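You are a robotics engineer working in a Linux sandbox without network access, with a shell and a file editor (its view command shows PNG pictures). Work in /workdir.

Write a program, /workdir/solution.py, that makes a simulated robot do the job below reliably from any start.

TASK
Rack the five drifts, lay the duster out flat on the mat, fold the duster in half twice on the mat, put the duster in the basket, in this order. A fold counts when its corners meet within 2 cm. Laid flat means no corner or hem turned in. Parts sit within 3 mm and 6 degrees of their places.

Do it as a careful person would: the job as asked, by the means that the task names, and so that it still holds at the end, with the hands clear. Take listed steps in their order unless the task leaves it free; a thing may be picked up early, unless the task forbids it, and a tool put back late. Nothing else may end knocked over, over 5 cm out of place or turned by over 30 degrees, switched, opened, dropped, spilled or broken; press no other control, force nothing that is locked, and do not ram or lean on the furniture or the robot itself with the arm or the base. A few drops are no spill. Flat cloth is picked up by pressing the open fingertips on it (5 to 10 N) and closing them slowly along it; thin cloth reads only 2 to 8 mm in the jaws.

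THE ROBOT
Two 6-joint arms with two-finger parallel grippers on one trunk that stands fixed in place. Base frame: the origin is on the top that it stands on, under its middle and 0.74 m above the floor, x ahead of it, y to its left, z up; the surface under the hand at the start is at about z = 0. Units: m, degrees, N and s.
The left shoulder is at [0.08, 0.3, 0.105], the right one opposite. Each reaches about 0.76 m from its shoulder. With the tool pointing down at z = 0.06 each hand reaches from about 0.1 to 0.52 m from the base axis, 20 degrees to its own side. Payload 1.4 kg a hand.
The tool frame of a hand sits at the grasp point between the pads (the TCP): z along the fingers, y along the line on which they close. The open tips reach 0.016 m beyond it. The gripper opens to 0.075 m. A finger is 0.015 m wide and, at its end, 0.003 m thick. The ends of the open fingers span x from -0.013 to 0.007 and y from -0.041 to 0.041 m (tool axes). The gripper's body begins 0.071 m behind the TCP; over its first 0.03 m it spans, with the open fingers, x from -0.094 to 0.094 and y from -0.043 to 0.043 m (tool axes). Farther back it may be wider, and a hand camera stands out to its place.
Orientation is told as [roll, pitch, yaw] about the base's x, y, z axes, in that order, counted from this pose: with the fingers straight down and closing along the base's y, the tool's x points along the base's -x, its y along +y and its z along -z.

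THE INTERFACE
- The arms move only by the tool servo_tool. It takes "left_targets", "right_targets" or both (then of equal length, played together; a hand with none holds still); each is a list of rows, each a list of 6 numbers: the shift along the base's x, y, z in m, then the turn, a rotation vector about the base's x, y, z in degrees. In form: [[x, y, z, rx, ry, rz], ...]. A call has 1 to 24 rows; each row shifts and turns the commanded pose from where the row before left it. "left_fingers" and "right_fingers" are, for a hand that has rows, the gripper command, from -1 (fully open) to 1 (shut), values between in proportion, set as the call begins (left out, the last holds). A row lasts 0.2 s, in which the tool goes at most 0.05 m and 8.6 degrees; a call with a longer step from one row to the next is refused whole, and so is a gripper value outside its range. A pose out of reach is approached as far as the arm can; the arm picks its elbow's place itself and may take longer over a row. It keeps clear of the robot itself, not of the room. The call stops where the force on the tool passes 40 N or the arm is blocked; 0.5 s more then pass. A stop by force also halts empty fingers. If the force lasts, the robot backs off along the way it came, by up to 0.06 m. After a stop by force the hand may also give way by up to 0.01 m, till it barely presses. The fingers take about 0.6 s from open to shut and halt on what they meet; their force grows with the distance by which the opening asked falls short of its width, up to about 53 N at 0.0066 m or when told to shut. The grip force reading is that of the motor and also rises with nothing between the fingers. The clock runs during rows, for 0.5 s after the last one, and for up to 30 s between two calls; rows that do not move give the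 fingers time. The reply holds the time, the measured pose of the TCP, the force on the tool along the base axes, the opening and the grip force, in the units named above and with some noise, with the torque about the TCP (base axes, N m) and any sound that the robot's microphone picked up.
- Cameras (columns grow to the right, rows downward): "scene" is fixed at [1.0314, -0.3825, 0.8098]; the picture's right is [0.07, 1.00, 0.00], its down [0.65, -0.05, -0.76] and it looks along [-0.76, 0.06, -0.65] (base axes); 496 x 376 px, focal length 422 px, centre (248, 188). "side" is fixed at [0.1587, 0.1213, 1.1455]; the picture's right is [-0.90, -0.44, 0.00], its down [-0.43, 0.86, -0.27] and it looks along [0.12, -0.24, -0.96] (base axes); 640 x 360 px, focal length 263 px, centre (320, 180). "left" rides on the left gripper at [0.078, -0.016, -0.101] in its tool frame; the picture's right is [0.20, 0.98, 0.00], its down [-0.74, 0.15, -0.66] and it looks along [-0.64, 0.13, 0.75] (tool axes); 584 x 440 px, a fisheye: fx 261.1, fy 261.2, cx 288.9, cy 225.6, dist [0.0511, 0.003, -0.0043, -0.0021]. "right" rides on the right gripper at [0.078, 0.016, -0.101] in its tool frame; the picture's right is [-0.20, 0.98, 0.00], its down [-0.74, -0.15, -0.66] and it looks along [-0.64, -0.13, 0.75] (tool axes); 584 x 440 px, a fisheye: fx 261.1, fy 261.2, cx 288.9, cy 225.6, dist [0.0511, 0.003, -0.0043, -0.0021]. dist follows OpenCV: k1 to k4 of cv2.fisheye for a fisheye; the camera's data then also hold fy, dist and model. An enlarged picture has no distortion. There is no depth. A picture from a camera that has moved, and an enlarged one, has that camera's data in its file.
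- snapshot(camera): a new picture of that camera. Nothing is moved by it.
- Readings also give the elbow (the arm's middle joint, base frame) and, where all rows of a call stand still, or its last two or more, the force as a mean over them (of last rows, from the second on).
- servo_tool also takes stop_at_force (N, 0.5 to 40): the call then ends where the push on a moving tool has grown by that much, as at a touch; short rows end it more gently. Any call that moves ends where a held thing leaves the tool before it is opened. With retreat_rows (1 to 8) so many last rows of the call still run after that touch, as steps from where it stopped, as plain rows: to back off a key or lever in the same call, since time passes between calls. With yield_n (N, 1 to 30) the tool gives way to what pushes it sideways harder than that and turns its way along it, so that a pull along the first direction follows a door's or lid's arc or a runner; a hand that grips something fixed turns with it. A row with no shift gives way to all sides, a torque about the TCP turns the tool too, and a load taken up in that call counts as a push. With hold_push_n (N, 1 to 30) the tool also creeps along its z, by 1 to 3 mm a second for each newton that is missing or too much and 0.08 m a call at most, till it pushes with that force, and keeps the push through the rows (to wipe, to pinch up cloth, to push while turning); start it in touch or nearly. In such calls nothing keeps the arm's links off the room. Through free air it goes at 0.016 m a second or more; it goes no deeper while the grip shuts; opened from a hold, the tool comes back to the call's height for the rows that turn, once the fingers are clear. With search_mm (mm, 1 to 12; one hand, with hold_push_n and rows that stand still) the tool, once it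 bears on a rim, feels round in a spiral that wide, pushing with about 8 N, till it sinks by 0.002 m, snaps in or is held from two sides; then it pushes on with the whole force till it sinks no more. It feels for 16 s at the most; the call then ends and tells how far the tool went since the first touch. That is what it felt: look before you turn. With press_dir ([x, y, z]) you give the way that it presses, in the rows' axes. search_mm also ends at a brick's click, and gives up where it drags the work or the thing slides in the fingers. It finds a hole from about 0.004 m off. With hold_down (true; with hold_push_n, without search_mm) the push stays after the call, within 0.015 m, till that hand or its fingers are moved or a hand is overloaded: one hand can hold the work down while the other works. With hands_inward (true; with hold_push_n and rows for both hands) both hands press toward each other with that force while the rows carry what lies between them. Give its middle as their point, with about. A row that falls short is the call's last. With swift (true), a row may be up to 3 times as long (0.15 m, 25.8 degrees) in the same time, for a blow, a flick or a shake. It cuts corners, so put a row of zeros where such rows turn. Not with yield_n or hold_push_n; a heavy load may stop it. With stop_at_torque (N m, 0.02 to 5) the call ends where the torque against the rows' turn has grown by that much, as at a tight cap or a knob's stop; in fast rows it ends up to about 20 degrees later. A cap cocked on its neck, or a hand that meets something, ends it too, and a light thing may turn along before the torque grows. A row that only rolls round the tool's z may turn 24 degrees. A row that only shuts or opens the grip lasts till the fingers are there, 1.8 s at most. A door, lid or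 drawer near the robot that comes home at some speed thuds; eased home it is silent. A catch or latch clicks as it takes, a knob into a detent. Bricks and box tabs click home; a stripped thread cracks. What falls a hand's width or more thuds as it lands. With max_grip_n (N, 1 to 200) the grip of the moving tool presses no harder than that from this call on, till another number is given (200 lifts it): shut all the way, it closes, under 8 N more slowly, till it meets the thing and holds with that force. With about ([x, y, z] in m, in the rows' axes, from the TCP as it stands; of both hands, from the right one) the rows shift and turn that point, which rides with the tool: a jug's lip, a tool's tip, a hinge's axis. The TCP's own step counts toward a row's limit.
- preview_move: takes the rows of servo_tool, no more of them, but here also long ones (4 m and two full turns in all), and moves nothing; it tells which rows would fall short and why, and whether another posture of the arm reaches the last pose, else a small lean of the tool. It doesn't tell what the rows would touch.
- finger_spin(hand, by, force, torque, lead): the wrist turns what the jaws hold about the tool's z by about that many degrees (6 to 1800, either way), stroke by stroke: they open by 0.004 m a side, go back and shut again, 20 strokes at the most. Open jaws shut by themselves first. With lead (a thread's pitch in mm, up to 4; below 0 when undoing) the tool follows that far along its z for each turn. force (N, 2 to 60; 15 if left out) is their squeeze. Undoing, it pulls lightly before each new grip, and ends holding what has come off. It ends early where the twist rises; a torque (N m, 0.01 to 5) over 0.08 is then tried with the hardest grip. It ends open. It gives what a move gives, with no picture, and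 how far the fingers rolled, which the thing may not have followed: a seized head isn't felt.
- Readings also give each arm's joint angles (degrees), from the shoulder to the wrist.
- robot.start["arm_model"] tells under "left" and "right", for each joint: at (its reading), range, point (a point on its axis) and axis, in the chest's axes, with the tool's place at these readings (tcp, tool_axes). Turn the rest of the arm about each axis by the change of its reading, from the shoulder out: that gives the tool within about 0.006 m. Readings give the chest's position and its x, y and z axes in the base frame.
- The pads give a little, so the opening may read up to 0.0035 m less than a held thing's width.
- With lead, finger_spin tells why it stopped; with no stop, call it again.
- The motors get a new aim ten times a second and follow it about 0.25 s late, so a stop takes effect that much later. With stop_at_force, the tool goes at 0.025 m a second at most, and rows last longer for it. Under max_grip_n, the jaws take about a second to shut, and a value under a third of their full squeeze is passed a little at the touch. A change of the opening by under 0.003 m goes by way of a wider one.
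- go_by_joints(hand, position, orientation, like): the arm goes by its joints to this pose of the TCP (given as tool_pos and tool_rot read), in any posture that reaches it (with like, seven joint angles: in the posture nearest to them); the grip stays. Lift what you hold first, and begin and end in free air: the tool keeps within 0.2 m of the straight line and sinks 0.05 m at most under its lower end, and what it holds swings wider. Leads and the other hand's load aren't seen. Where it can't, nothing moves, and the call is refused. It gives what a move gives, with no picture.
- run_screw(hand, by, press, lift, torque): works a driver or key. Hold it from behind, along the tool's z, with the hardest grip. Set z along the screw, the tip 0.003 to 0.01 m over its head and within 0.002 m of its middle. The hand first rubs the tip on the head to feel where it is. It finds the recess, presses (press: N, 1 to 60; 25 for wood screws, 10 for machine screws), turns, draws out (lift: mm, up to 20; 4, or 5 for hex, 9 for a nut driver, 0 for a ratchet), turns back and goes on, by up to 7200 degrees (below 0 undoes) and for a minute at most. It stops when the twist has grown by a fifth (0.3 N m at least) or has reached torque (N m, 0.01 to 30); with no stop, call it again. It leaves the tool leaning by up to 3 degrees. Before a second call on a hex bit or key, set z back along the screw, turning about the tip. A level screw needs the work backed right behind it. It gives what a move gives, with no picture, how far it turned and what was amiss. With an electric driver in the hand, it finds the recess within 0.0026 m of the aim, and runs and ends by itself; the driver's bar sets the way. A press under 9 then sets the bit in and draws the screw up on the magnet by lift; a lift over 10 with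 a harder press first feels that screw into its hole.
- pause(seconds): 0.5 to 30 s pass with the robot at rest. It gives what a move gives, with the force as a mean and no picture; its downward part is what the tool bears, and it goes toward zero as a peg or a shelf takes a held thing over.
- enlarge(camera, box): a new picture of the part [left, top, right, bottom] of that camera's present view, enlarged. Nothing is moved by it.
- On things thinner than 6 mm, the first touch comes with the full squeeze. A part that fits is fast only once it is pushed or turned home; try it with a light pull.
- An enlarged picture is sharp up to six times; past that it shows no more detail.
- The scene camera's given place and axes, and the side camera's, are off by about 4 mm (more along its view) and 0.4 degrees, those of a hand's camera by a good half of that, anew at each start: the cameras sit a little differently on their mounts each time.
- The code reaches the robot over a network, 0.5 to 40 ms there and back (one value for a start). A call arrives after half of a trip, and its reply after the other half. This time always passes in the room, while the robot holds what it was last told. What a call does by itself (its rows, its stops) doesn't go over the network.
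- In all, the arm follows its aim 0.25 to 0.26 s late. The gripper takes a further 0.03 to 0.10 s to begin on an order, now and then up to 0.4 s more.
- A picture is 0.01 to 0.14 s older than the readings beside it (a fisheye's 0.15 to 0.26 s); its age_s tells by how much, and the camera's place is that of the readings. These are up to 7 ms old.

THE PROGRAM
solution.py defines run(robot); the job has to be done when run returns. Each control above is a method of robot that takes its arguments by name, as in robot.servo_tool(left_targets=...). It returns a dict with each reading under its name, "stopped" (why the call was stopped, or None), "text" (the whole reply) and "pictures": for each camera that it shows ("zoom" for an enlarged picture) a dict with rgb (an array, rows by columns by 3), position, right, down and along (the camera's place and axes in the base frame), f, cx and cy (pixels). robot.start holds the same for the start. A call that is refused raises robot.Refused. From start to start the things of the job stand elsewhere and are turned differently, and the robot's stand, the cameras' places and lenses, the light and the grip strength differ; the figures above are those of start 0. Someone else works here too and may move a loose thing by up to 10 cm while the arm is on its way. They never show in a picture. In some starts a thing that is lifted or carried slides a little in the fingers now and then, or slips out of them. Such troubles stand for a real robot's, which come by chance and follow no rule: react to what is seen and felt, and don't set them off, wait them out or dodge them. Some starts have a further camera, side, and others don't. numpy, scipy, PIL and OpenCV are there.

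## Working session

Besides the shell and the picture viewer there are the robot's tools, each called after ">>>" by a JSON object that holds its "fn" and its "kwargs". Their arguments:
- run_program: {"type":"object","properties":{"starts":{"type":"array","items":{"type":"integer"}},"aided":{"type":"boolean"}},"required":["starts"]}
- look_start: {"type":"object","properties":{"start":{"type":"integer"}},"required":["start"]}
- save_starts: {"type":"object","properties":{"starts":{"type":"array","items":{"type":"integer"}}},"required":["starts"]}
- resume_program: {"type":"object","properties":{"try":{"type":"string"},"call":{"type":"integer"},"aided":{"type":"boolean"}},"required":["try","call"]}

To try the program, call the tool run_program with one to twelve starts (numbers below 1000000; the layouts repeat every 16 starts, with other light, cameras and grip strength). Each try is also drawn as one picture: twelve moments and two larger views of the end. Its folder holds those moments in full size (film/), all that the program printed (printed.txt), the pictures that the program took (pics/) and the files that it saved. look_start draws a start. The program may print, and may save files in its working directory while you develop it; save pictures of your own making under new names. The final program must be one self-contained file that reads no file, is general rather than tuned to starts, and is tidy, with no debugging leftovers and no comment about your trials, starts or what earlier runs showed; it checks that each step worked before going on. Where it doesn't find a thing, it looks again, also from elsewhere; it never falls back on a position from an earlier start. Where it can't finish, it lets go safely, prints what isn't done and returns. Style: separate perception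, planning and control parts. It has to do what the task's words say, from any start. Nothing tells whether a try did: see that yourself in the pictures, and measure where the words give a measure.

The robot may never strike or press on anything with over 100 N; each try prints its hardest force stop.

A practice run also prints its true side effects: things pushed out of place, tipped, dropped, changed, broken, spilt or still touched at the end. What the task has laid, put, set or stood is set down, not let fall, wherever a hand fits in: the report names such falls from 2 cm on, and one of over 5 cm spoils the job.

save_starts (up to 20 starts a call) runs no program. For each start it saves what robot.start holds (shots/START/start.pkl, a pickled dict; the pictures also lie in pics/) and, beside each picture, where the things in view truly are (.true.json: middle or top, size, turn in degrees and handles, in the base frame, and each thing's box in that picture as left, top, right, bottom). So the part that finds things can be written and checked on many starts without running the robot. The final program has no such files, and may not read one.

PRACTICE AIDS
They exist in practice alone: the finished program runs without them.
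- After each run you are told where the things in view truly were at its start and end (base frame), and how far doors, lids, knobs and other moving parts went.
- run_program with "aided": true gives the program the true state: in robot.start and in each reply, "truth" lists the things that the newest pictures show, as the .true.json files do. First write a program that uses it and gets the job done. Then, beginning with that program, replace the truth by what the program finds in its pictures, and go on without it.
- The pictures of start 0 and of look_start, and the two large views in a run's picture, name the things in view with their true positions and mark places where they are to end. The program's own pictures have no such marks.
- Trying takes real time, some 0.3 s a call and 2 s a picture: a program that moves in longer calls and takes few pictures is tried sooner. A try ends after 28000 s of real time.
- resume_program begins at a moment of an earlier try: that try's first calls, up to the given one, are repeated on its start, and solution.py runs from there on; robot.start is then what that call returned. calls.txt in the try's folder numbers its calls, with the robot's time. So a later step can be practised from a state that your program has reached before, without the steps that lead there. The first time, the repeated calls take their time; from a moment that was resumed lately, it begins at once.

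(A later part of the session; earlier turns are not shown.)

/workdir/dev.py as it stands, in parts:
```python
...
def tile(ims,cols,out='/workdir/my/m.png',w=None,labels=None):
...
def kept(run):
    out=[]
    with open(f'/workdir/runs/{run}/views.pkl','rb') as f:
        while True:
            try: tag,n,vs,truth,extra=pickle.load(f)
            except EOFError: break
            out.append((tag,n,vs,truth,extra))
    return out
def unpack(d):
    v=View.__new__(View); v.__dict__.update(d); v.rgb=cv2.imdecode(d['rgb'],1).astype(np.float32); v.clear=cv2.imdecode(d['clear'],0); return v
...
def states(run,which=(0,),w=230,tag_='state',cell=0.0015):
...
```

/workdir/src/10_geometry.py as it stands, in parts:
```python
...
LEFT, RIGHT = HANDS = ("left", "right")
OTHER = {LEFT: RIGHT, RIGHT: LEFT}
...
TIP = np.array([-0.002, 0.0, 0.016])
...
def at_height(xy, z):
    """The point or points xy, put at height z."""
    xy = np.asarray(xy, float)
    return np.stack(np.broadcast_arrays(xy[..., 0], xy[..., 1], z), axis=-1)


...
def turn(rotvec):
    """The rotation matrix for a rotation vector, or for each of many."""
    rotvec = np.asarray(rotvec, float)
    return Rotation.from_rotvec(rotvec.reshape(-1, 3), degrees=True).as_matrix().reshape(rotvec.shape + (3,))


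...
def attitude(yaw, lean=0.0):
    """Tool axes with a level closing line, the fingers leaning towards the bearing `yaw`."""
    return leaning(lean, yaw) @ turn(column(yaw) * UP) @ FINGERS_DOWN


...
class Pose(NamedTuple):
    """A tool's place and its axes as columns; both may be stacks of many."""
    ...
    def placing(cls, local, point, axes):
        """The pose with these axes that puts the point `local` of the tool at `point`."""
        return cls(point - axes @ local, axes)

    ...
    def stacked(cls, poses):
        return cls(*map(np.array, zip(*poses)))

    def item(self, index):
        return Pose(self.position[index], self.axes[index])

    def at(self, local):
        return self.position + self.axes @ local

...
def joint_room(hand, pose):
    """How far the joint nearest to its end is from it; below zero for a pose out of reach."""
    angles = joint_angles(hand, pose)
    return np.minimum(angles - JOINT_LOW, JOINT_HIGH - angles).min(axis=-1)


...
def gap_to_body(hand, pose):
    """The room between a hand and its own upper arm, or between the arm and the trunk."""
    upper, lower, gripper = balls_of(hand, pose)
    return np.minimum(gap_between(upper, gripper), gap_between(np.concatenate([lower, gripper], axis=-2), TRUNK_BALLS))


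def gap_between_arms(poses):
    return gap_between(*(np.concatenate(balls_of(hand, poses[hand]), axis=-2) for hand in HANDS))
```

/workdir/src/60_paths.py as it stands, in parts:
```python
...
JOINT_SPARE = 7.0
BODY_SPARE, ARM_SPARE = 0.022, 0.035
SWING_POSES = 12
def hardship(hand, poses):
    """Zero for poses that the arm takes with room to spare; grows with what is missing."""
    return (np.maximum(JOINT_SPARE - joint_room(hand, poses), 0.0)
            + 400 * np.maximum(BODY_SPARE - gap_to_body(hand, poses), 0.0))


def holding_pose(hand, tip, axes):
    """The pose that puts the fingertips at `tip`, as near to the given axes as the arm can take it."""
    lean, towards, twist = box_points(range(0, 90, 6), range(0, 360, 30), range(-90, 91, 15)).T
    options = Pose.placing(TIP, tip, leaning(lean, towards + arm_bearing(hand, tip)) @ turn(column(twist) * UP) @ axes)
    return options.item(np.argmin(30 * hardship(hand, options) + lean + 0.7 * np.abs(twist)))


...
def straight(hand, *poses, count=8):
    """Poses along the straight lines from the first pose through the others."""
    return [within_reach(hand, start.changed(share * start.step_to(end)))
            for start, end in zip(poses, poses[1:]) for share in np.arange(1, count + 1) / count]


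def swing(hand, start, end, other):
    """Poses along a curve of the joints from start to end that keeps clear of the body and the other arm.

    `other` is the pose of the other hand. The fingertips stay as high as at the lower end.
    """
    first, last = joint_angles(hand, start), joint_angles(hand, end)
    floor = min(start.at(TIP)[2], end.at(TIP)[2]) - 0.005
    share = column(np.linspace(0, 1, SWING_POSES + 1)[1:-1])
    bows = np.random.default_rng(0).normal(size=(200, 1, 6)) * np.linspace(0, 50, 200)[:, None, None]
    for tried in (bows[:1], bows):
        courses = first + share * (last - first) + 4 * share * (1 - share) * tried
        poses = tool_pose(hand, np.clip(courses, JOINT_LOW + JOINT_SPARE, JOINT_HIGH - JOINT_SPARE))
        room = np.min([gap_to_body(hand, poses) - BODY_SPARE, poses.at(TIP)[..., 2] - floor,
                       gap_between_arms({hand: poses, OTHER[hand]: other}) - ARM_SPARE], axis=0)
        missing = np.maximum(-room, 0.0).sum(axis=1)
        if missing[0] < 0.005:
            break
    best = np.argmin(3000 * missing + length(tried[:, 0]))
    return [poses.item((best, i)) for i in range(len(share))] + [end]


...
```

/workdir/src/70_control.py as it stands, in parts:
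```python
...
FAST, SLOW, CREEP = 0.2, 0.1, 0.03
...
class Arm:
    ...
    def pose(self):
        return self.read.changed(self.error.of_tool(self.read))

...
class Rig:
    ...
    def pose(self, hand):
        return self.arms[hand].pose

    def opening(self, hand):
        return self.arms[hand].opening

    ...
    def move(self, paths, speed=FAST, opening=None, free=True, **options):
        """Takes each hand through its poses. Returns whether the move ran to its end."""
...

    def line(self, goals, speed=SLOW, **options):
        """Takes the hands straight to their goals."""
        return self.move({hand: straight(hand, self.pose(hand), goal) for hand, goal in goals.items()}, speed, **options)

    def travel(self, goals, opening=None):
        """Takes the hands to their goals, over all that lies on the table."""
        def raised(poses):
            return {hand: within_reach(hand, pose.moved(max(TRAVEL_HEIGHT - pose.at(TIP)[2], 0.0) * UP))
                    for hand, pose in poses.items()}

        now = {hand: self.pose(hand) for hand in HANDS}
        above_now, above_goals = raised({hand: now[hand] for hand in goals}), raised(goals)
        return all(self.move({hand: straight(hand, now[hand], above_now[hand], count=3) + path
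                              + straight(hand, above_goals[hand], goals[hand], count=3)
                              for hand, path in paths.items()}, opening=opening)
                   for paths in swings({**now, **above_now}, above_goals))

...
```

View /workdir/my/m.png

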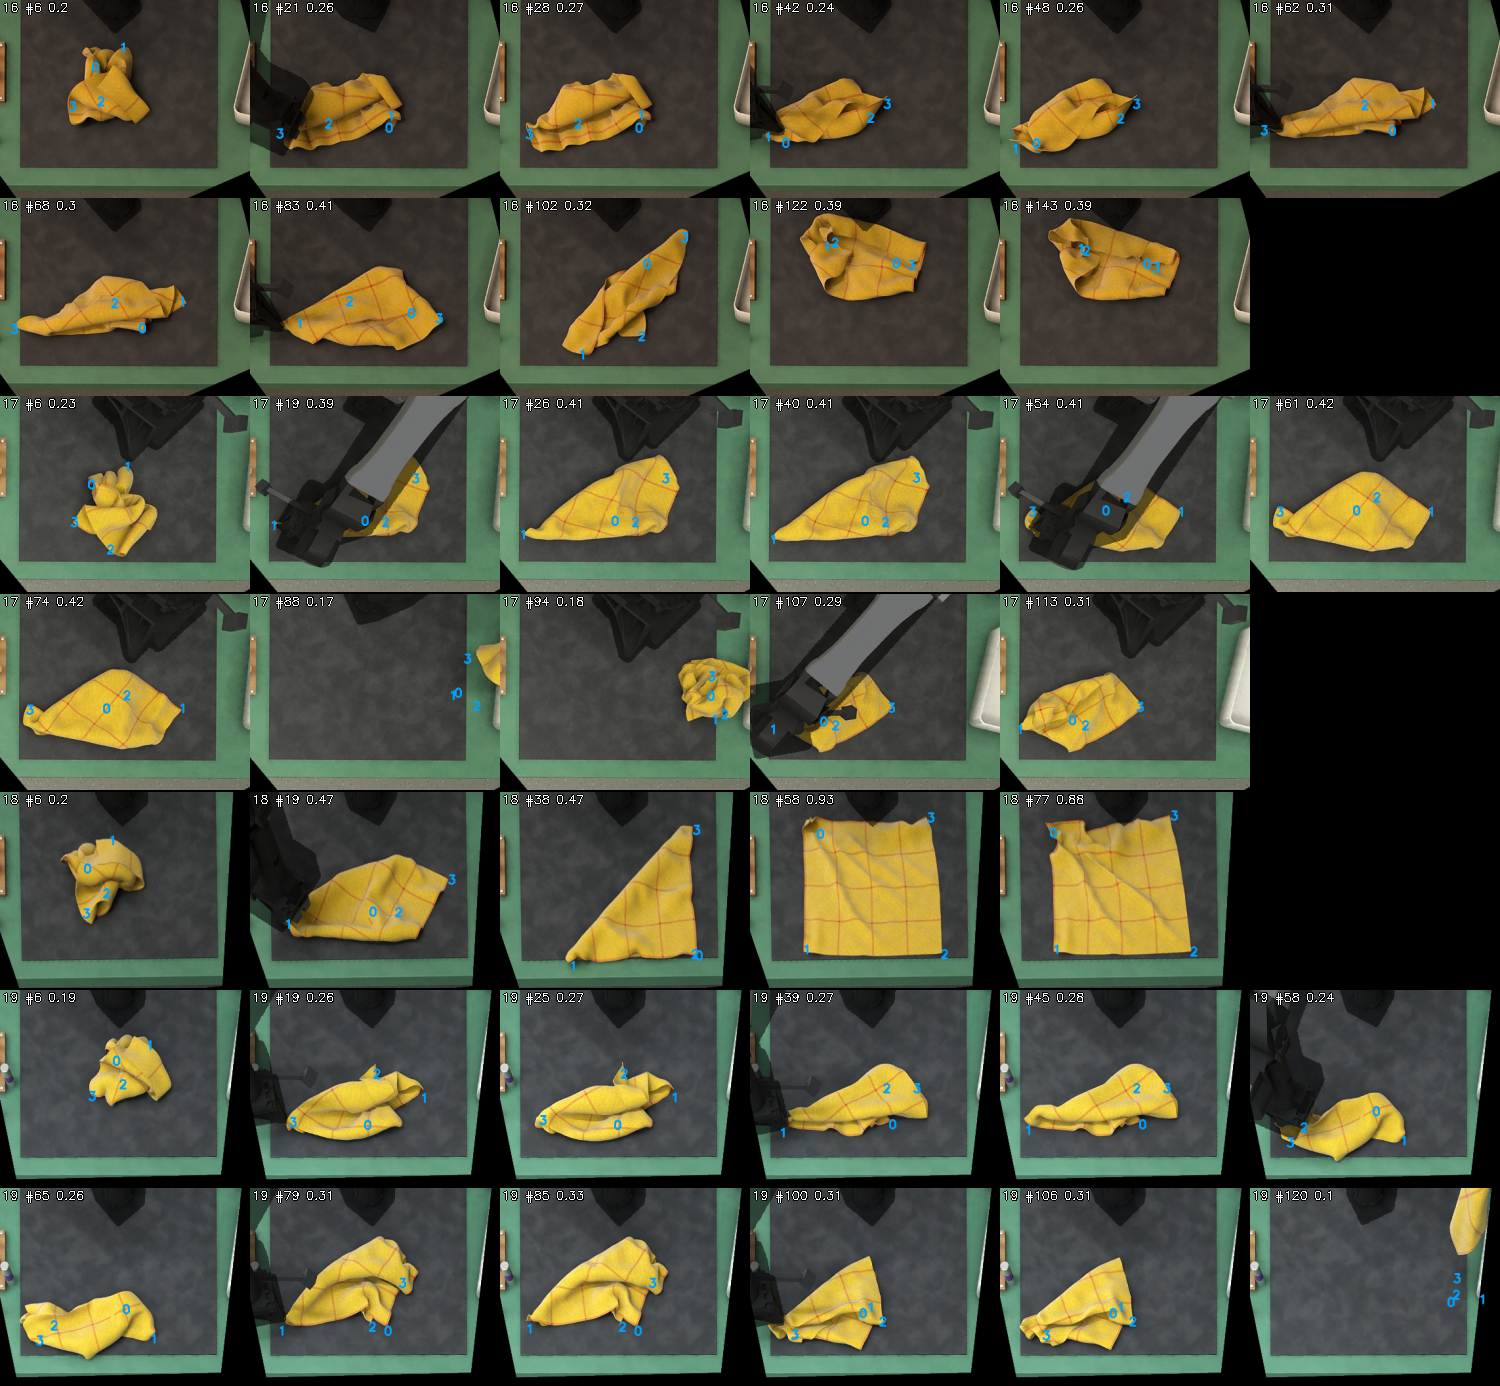

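```bash
cd /workdir; python3 - <<E
from dev import *
ims=[];lab=[]
for s in (20,21,22,23):
    a,b=states(f'013_start{s}'); 
    ims+=a; lab+=b
tile(ims,8,w=230,labels=lab)
ims=[];lab=[]
for s in range(16,24):
    for tag,n,vs,truth,ex in kept(f'013_start{s}'):
        if tag=='pic' and ex['name'] in('diag','unfolded'): ims.append(unpack(vs[0]).rgb); lab.append(f"{s} {ex['name']}")
tile(ims,4,w=400,labels=lab,out='/workdir/my/m2.png')
E
which gcc cc g++ clang tcc; python3 -c "import numba" ; pip list 2>/dev/null | head -30
```

```text
which: no gcc in (/usr/local/sbin:/usr/local/bin:/usr/sbin:/usr/bin:/sbin:/bin)
which: no cc in (/usr/local/sbin:/usr/local/bin:/usr/sbin:/usr/bin:/sbin:/bin)
which: no g++ in (/usr/local/sbin:/usr/local/bin:/usr/sbin:/usr/bin:/sbin:/bin)
which: no clang in (/usr/local/sbin:/usr/local/bin:/usr/sbin:/usr/bin:/sbin:/bin)
which: no tcc in (/usr/local/sbin:/usr/local/bin:/usr/sbin:/usr/bin:/sbin:/bin)
Traceback (most recent call last):
  File "<string>", line 1, in <module>
    import numba
ModuleNotFoundError: No module named 'numba'
```

View /workdir/my/m.png

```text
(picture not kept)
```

View /workdir/my/m2.png

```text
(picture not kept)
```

```bash
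cd /workdir; for s in 23 18; do grep -E "pressed.*left|shut left|PINCH.*left" runs/013_start$s/log.txt | cut -c1-170; done; python3 - <<E
from dev import *
ims=[];lab=[]
for s in (23,18):
    for tag,n,vs,truth,ex in kept(f'013_start{s}'):
        if tag=='pinch':
            for v in vs: ims.append(unpack(v).rgb); lab.append(f"{s} #{n} {ex['name']}")
tile(ims,6,w=280,labels=lab,out='/workdir/my/m2.png')
E
```

```text
[40s #24] pressed (aim [ 0.264 -0.14   0.006]) left [ 0.265 -0.141  0.003] w 0.04 F [1.0, -5.0, 6.7] g 1.0
[43s #25] shut left [ 0.26  -0.142  0.003] w 0.0 F [-0.5, -3.9, 9.5] g 39.0
[44s #27] PINCH diag left 0.02 0.04 -89 lean 10 0.0 39.2 [ 0.025 -0.009  0.035]
[57s #36] pressed (aim [ 0.256 -0.141  0.006]) left [ 0.257 -0.142  0.003] w 0.04 F [3.5, -4.1, 5.1] g 0.0
[61s #37] shut left [ 0.249 -0.146  0.003] w 0.0 F [-0.1, -3.5, 7.3] g 39.9
[62s #39] PINCH diag left 0.02 0.04 -89 lean 10 0.0 39.8 [ 0.034 -0.008  0.038]
[115s #69] pressed (aim [ 0.318 -0.167  0.008]) left [ 0.319 -0.164  0.005] w 0.04 F [2.7, -1.1, 7.6] g 0.1
[118s #70] shut left [ 0.315 -0.168  0.004] w 0.0 F [0.8, -1.3, 7.5] g 40.0
[119s #72] PINCH diag left 0.02 0.04 -90 lean 25 0.0 40.3 [ 0.028 -0.004  0.025]
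[132s #81] pressed (aim [ 0.315 -0.169  0.008]) left [ 0.316 -0.168  0.003] w 0.0398 F [2.9, -1.4, 6.4] g 0.1
[134s #82] shut left [ 0.306 -0.172  0.002] w 0.0 F [1.8, -0.1, 8.7] g 39.9
[136s #84] PINCH diag left 0.02 0.04 -89 lean 25 0.0 39.8 [0.03  0.005 0.022]
[185s #113] pressed (aim [ 0.297 -0.094  0.006]) left [ 0.291 -0.08  -0.003] w 0.04 F [2.5, -3.4, 6.2] g 0.3
[188s #114] shut left [ 0.29  -0.082 -0.003] w 0.0 F [1.6, -2.8, 8.9] g 39.8
[189s #116] PINCH diag left 0.02 0.04 -90 lean 5 0.0 39.9 [0.011 0.004 0.028]
[204s #125] pressed (aim [ 0.297 -0.097  0.006]) left [ 0.298 -0.098  0.001] w 0.04 F [2.3, -1.9, 9.2] g 0.1
[206s #126] shut left [ 0.29  -0.098 -0.   ] w 0.0013 F [-0.6, -0.7, 9.2] g 52.4
[207s #128] PINCH diag left 0.02 0.04 88 lean 5 0.001 51.7 [ 0.014 -0.001  0.011]
[274s #164] pressed (aim [ 0.11  -0.148  0.007]) left [ 0.11  -0.148  0.004] w 0.0447 F [0.3, -0.1, 8.3] g 0.3
[277s #165] shut left [ 0.107 -0.145  0.003] w 0.0 F [-1.0, 1.7, 8.7] g 34.8
[278s #168] PINCH fold1 left 0.01 0.045 2 lean 15 0.0 35.7 [-0.001 -0.009  0.051]
[300s #182] pressed (aim [ 0.113 -0.161  0.005]) left [ 0.112 -0.157  0.003] w 0.0395 F [1.5, 1.1, 6.9] g 0.1
[306s #183] shut left [ 0.114 -0.168  0.003] w 0.0 F [-0.2, -1.9, 8.3] g 36.1
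[309s #187] PINCH fold1 left 0.018 0.04 -44 lean 0 0.0 36.0 [ 0.014 -0.008  0.049]
[39s #24] pressed (aim [ 0.256 -0.138  0.006]) left [ 0.257 -0.138  0.006] w 0.04 F [2.6, -4.4, 5.3] g 0.0
[45s #25] shut left [ 0.253 -0.139  0.006] w 0.0006 F [1.0, -2.8, 9.2] g 53.5
[47s #27] PINCH diag left 0.02 0.04 -89 lean 10 0.0006 54.0 [0.015 0.003 0.008]
[125s #66] pressed (aim [ 0.124 -0.177  0.006]) left [ 0.122 -0.173  0.008] w 0.0398 F [2.1, -2.1, 7.1] g 0.0
[132s #67] shut left [ 0.123 -0.182  0.007] w 0.0 F [2.8, -3.6, 7.6] g 41.4
[134s #71] PINCH fold1 left 0.018 0.04 -35 lean 10 0.0 41.9 [0.009 0.    0.047]
[157s #84] pressed (aim [ 0.114 -0.188  0.007]) left [ 0.115 -0.189  0.01 ] w 0.0445 F [-0.5, -4.2, 4.9] g 0.0
[164s #85] shut left [ 0.12  -0.198  0.009] w 0.0 F [1.9, -2.4, 7.3] g 41.5
[166s #89] PINCH fold1 left 0.01 0.045 -1 lean 15 0.0 42.1 [-0.006 -0.019  0.054]
```

View /workdir/my/m2.png

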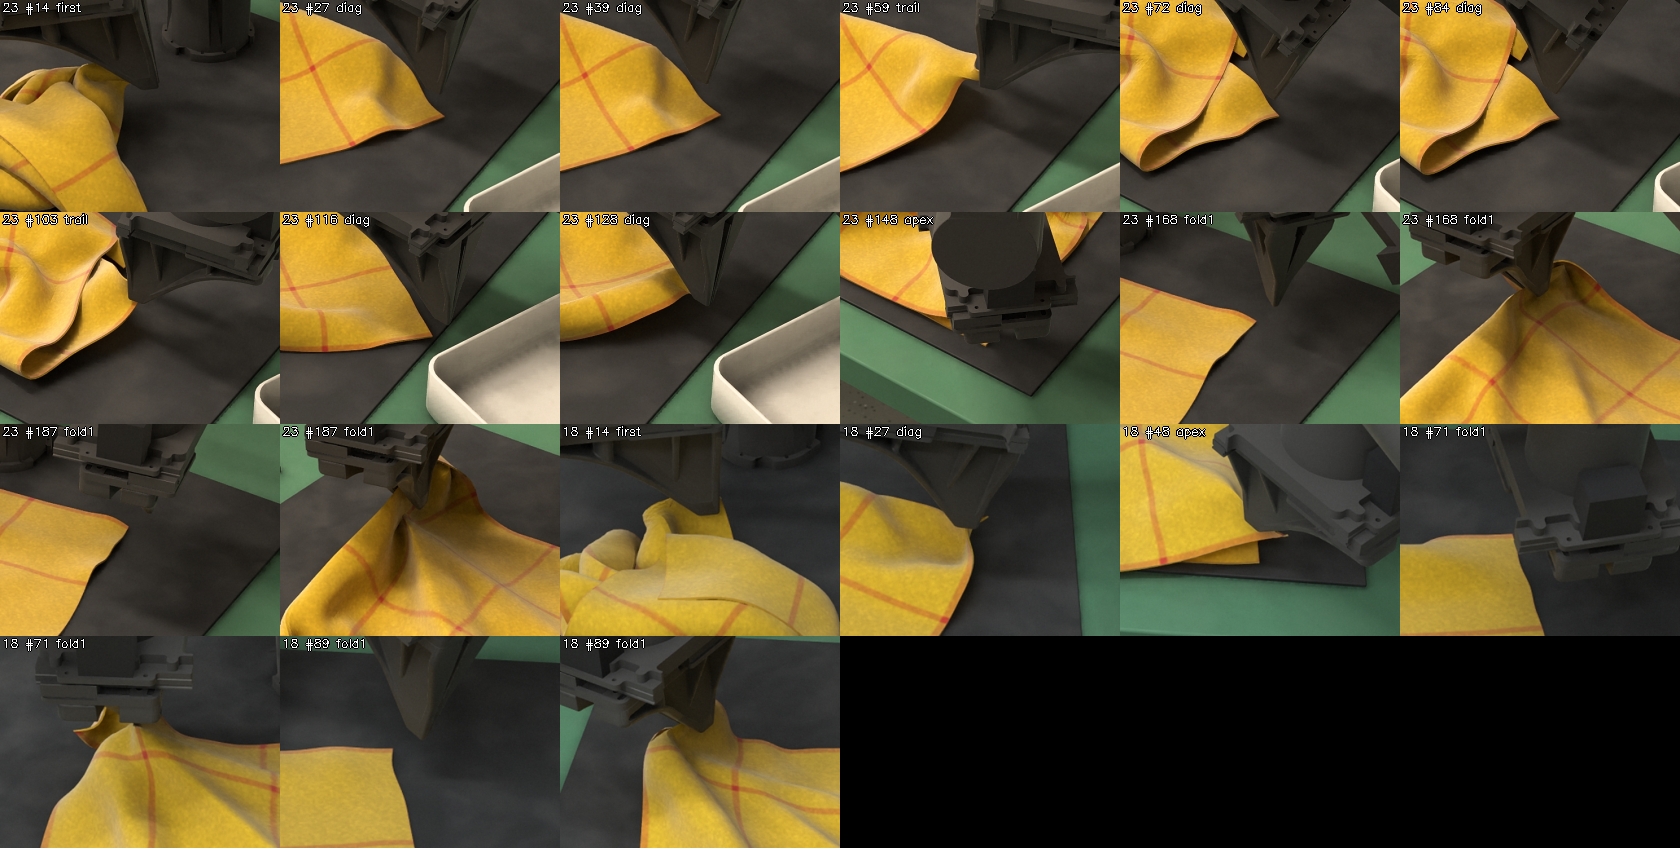

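```bash
cd /workdir
python3 - <<'E'
import re
p='/workdir/src/60_paths.py'; s=open(p).read()
s=s.replace("BODY_SPARE, ARM_SPARE = 0.022, 0.035","BODY_SPARE, ARM_SPARE = 0.028, 0.038")
s=s.replace('''def holding_pose(''','''def crowding(poses):
    """Zero where the two arms, at these poses, have room between them; grows with what is missing."""
    return 400 * np.maximum(ARM_SPARE - gap_between_arms(poses), 0.0)


def holding_pose(''',1)
s=s.replace('''def swing(hand''','''def steered(paths, resting):
    """The paths with the tools turned about their fingertips, smoothly and no more than is needed for room.

    A hand without a path stays at its pose in `resting`.
    """
    stacks = {hand: Pose.stacked(path) for hand, path in paths.items()}
    count = len(next(iter(paths.values())))

    def turned(x):
        return {hand: Pose.placing(TIP, stack.at(TIP), turn(turns) @ stack.axes)
                for (hand, stack), turns in zip(stacks.items(), x.reshape(count, -1, 3).swapaxes(0, 1))}

    def misfit(x):
        poses, turns = {**resting, **turned(x)}, x.reshape(count, -1)
        lacks = np.stack([crowding(poses), *(hardship(hand, poses[hand]) for hand in paths)], axis=1)
        return np.hstack([15 * lacks, 0.5 * turns, 2 * np.diff(turns, axis=0, prepend=0)]).ravel()

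    x = np.zeros(3 * count * len(paths))
    if misfit(x).max() > 10:
        links = np.kron(np.eye(count) + np.eye(count, k=-1), np.ones((1 + 7 * len(paths), 3 * len(paths))))
        x = least_squares(misfit, x, jac_sparsity=links, x_scale=20.0, ftol=1e-3, max_nfev=25).x
    return {hand: [stack.item(i) for i in range(count)] for hand, stack in turned(x).items()}


def swing(hand''',1)
open(p,'w').write(s)
p='/workdir/src/70_control.py'; s=open(p).read()
s=s.replace('''    def line(self, goals, speed=SLOW, **options):
        """Takes the hands straight to their goals."""
        return self.move({hand: straight(hand, self.pose(hand), goal) for hand, goal in goals.items()}, speed, **options)
''','''    def line(self, *stations, speed=SLOW, **options):
        """Takes the hands straight from station to station, each a pose for every hand that moves."""
        now = self.poses()
        paths = {hand: straight(hand, now[hand], *(station[hand] for station in stations), count=2 + 6 // len(stations))
                 for hand in stations[0]}
        return self.move(steered(paths, now), speed, **options)
''')
s=s.replace('''    def opening(self, hand):''','''    def poses(self):
        return {hand: self.pose(hand) for hand in HANDS}

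    def opening(self, hand):''')
s=s.replace("        now = {hand: self.pose(hand) for hand in HANDS}\n        above_now","        now = self.poses()\n        above_now")
open(p,'w').write(s)
E
cat fake.py mk; python3 - <<'E'
from dev import *
import time
# room at near corners for level pinches
for h,xy,oth in ((RIGHT,(0.14,-0.42),(0.14,-0.15)),(RIGHT,(0.14,-0.445),(0.14,-0.175)),(LEFT,(0.14,-0.15),(0.14,-0.42)),(LEFT,(0.14,-0.175),(0.14,-0.445))):
    o=Pose.placing(TIP,at_height(oth,0.005),attitude(-80,15) if h==RIGHT else attitude(35,0))
    print(h,xy)
    for lean in (-30,-15,0,15,30):
        yaws=np.arange(-180,91,22.5); p=Pose.placing(TIP,at_height(xy,0.005),attitude(yaws,lean))
        print(lean,' '.join(f'{y:.0f}:{1000*min(a,b):.0f}'+('x' if r<5 else '') for y,a,b,r in zip(yaws,gap_to_body(h,p),gap_between_arms({h:p,OTHER[h]:o})-0.01,joint_room(h,p))))
E
```

```text
"""kinematic stand-in for the robot: catches crashes before a real run"""
import sys,pickle,os,time,numpy as np
os.makedirs('/tmp/fk',exist_ok=True); os.chdir('/tmp/fk')
exec(compile(open('/workdir/solution.py').read(),'/workdir/solution.py','exec'))
class Fake:
    class Refused(Exception): pass
    def __init__(s,n):
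        import json
        s.start=pickle.load(open(f'/workdir/shots/{n}/start.pkl','rb')); s.start['truth']=json.load(open(f'/workdir/shots/{n}/pics/000_scene.true.json'))['things']; s.st=dict(s.start); s.st['text']='time_s'; s.calls=0
    def servo_tool(s,**k):
        s.calls+=1
        for h in HANDS:
            if h+'_targets' not in k: continue
            rows=np.array(k[h+'_targets']); assert len(rows)<=24 and length(rows[:,:3]).max()<=0.05 and length(rows[:,3:]).max()<=8.6,rows
            P=Pose(np.array(s.st[h+'_tool_pos']),Rotation.from_euler('xyz',s.st[h+'_tool_rot'],degrees=True).as_matrix())
            for r in rows: P=P.changed(r)
            s.st[h+'_tool_pos']=P.position.tolist(); s.st[h+'_tool_rot']=Rotation.from_matrix(P.axes).as_euler('xyz',degrees=True).tolist()
            if h+'_fingers' in k: s.st[h+'_grip_width']=max(0.002,(1-k[h+'_fingers'])*0.0375); s.st[h+'_grasp_force']=50
        s.st['time_s']+=0.2*len(rows)+0.5
        return dict(s.st)
    def pause(s,seconds): return dict(s.st)
    def snapshot(s,camera): return dict(text='time_s',stopped=None,pictures={camera:s.start['pictures'][camera]})
    def enlarge(s,camera,box): return dict(text='time_s',stopped=None,pictures={'zoom':s.start['pictures'][camera]})
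f=Fake(int(sys.argv[1]) if len(sys.argv)>1 else 0)
if len(sys.argv)>2: exec(sys.argv[2])
run(f); print('calls',f.calls,'time',f.st['time_s'])
#!/bin/bash
# ./mk eN  -> dev build ; ./mk -> final build
cd /workdir
if [ -z "$1" ]; then cat src/*.py > solution.py; else cat src/*.py exp/devlib.py $(for a in "$@"; do echo exp/$a.py; done) > solution.py; fi
python3 -m py_compile solution.py
right (0.14, -0.42)
-30 -180:9 -158:32 -135:46 -112:30 -90:17 -68:9 -45:9 -22:17 0:30 22:38 45:32 68:8 90:-28
-15 -180:6 -158:25 -135:44 -112:32 -90:8 -68:-8 -45:-8 -22:8 0:32 22:41 45:25 68:5 90:-28
0 -180:2 -158:23 -135:32 -112:35 -90:-1 -68:-32 -45:-32 -22:-1 0:35 22:32 45:23 68:2 90:-20x
15 -180:11x -158:27 -135:24 -112:26 -90:-8 -68:-55 -45:-55 -22:-8 0:26 22:24 45:27 68:10x 90:4x
30 -180:27x -158:28x -135:23 -112:13 -90:1 -68:-49 -45:-48 -22:1 0:13 22:23 45:28x 68:27x 90:33x
right (0.14, -0.445)
-30 -180:30 -158:37 -135:36 -112:34 -90:28 -68:20 -45:22 -22:23 0:20 22:17 45:14 68:12 90:-18
-15 -180:23 -158:29 -135:33 -112:33 -90:20 -68:6 -45:10 -22:24 0:22 22:20 45:19 68:13 90:-14x
0 -180:22 -158:24 -135:26 -112:27 -90:6 -68:-18 -45:-10 -22:21 0:23 22:21 45:20 68:15x 90:-0x
15 -180:23x -158:22 -135:22 -112:21 -90:-9 -68:-52 -45:-35 -22:12 0:21 22:22 45:23 68:24x 90:25x
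30 -180:24x -158:22x -135:20 -112:19 -90:-4 -68:-57 -45:-35 -22:14 0:21 22:26 45:30x 68:32x 90:30x
left (0.14, -0.15)
-30 -180:-35 -158:-27x -135:-27x -112:-26x -90:-18x -68:17x -45:42x -22:77x 0:73x 22:68 45:66 68:66x 90:35x
-15 -180:-17 -158:-8 -135:-9x -112:4x -90:-2x -68:20x -45:43x -22:72x 0:59 22:40 45:28x 68:27x 90:37x
0 -180:13 -158:18 -135:18 -112:27 -90:18 -68:28 -45:36 -22:50 0:59 22:25 45:-0x 68:-9x 90:9x
15 -180:46 -158:41 -135:44 -112:42 -90:41 -68:25 -45:8 -22:31 0:37 22:27 45:-16x 68:-37x 90:-13x
30 -180:60x -158:65 -135:70 -112:60 -90:47 -68:4 -45:-17 -22:11 0:5 22:10x 45:-26x 68:-60x 90:-15x
left (0.14, -0.175)
-30 -180:-29 -158:-25x -135:-44x -112:-44x -90:-31x -68:11x -45:39x -22:56x 0:51x 22:47 45:45x 68:45x 90:44x
-15 -180:-9 -158:-19x -135:-24x -112:-19x -90:-19x -68:9x -45:37x -22:56x 0:37x 22:18 45:7x 68:7x 90:19x
0 -180:15 -158:6 -135:-2x -112:6x -90:-2x -68:11x -45:38x -22:48x 0:39 22:5 45:-23x 68:-29x 90:-5x
15 -180:28 -158:21 -135:25 -112:29 -90:21 -68:24 -45:28 -22:36 0:34 22:8 45:-34x 68:-57x 90:-21x
30 -180:40x -158:45 -135:55 -112:58 -90:44 -68:11 -45:-0 -22:8 0:8 22:2x 45:-46x 68:-68x 90:-15x
```

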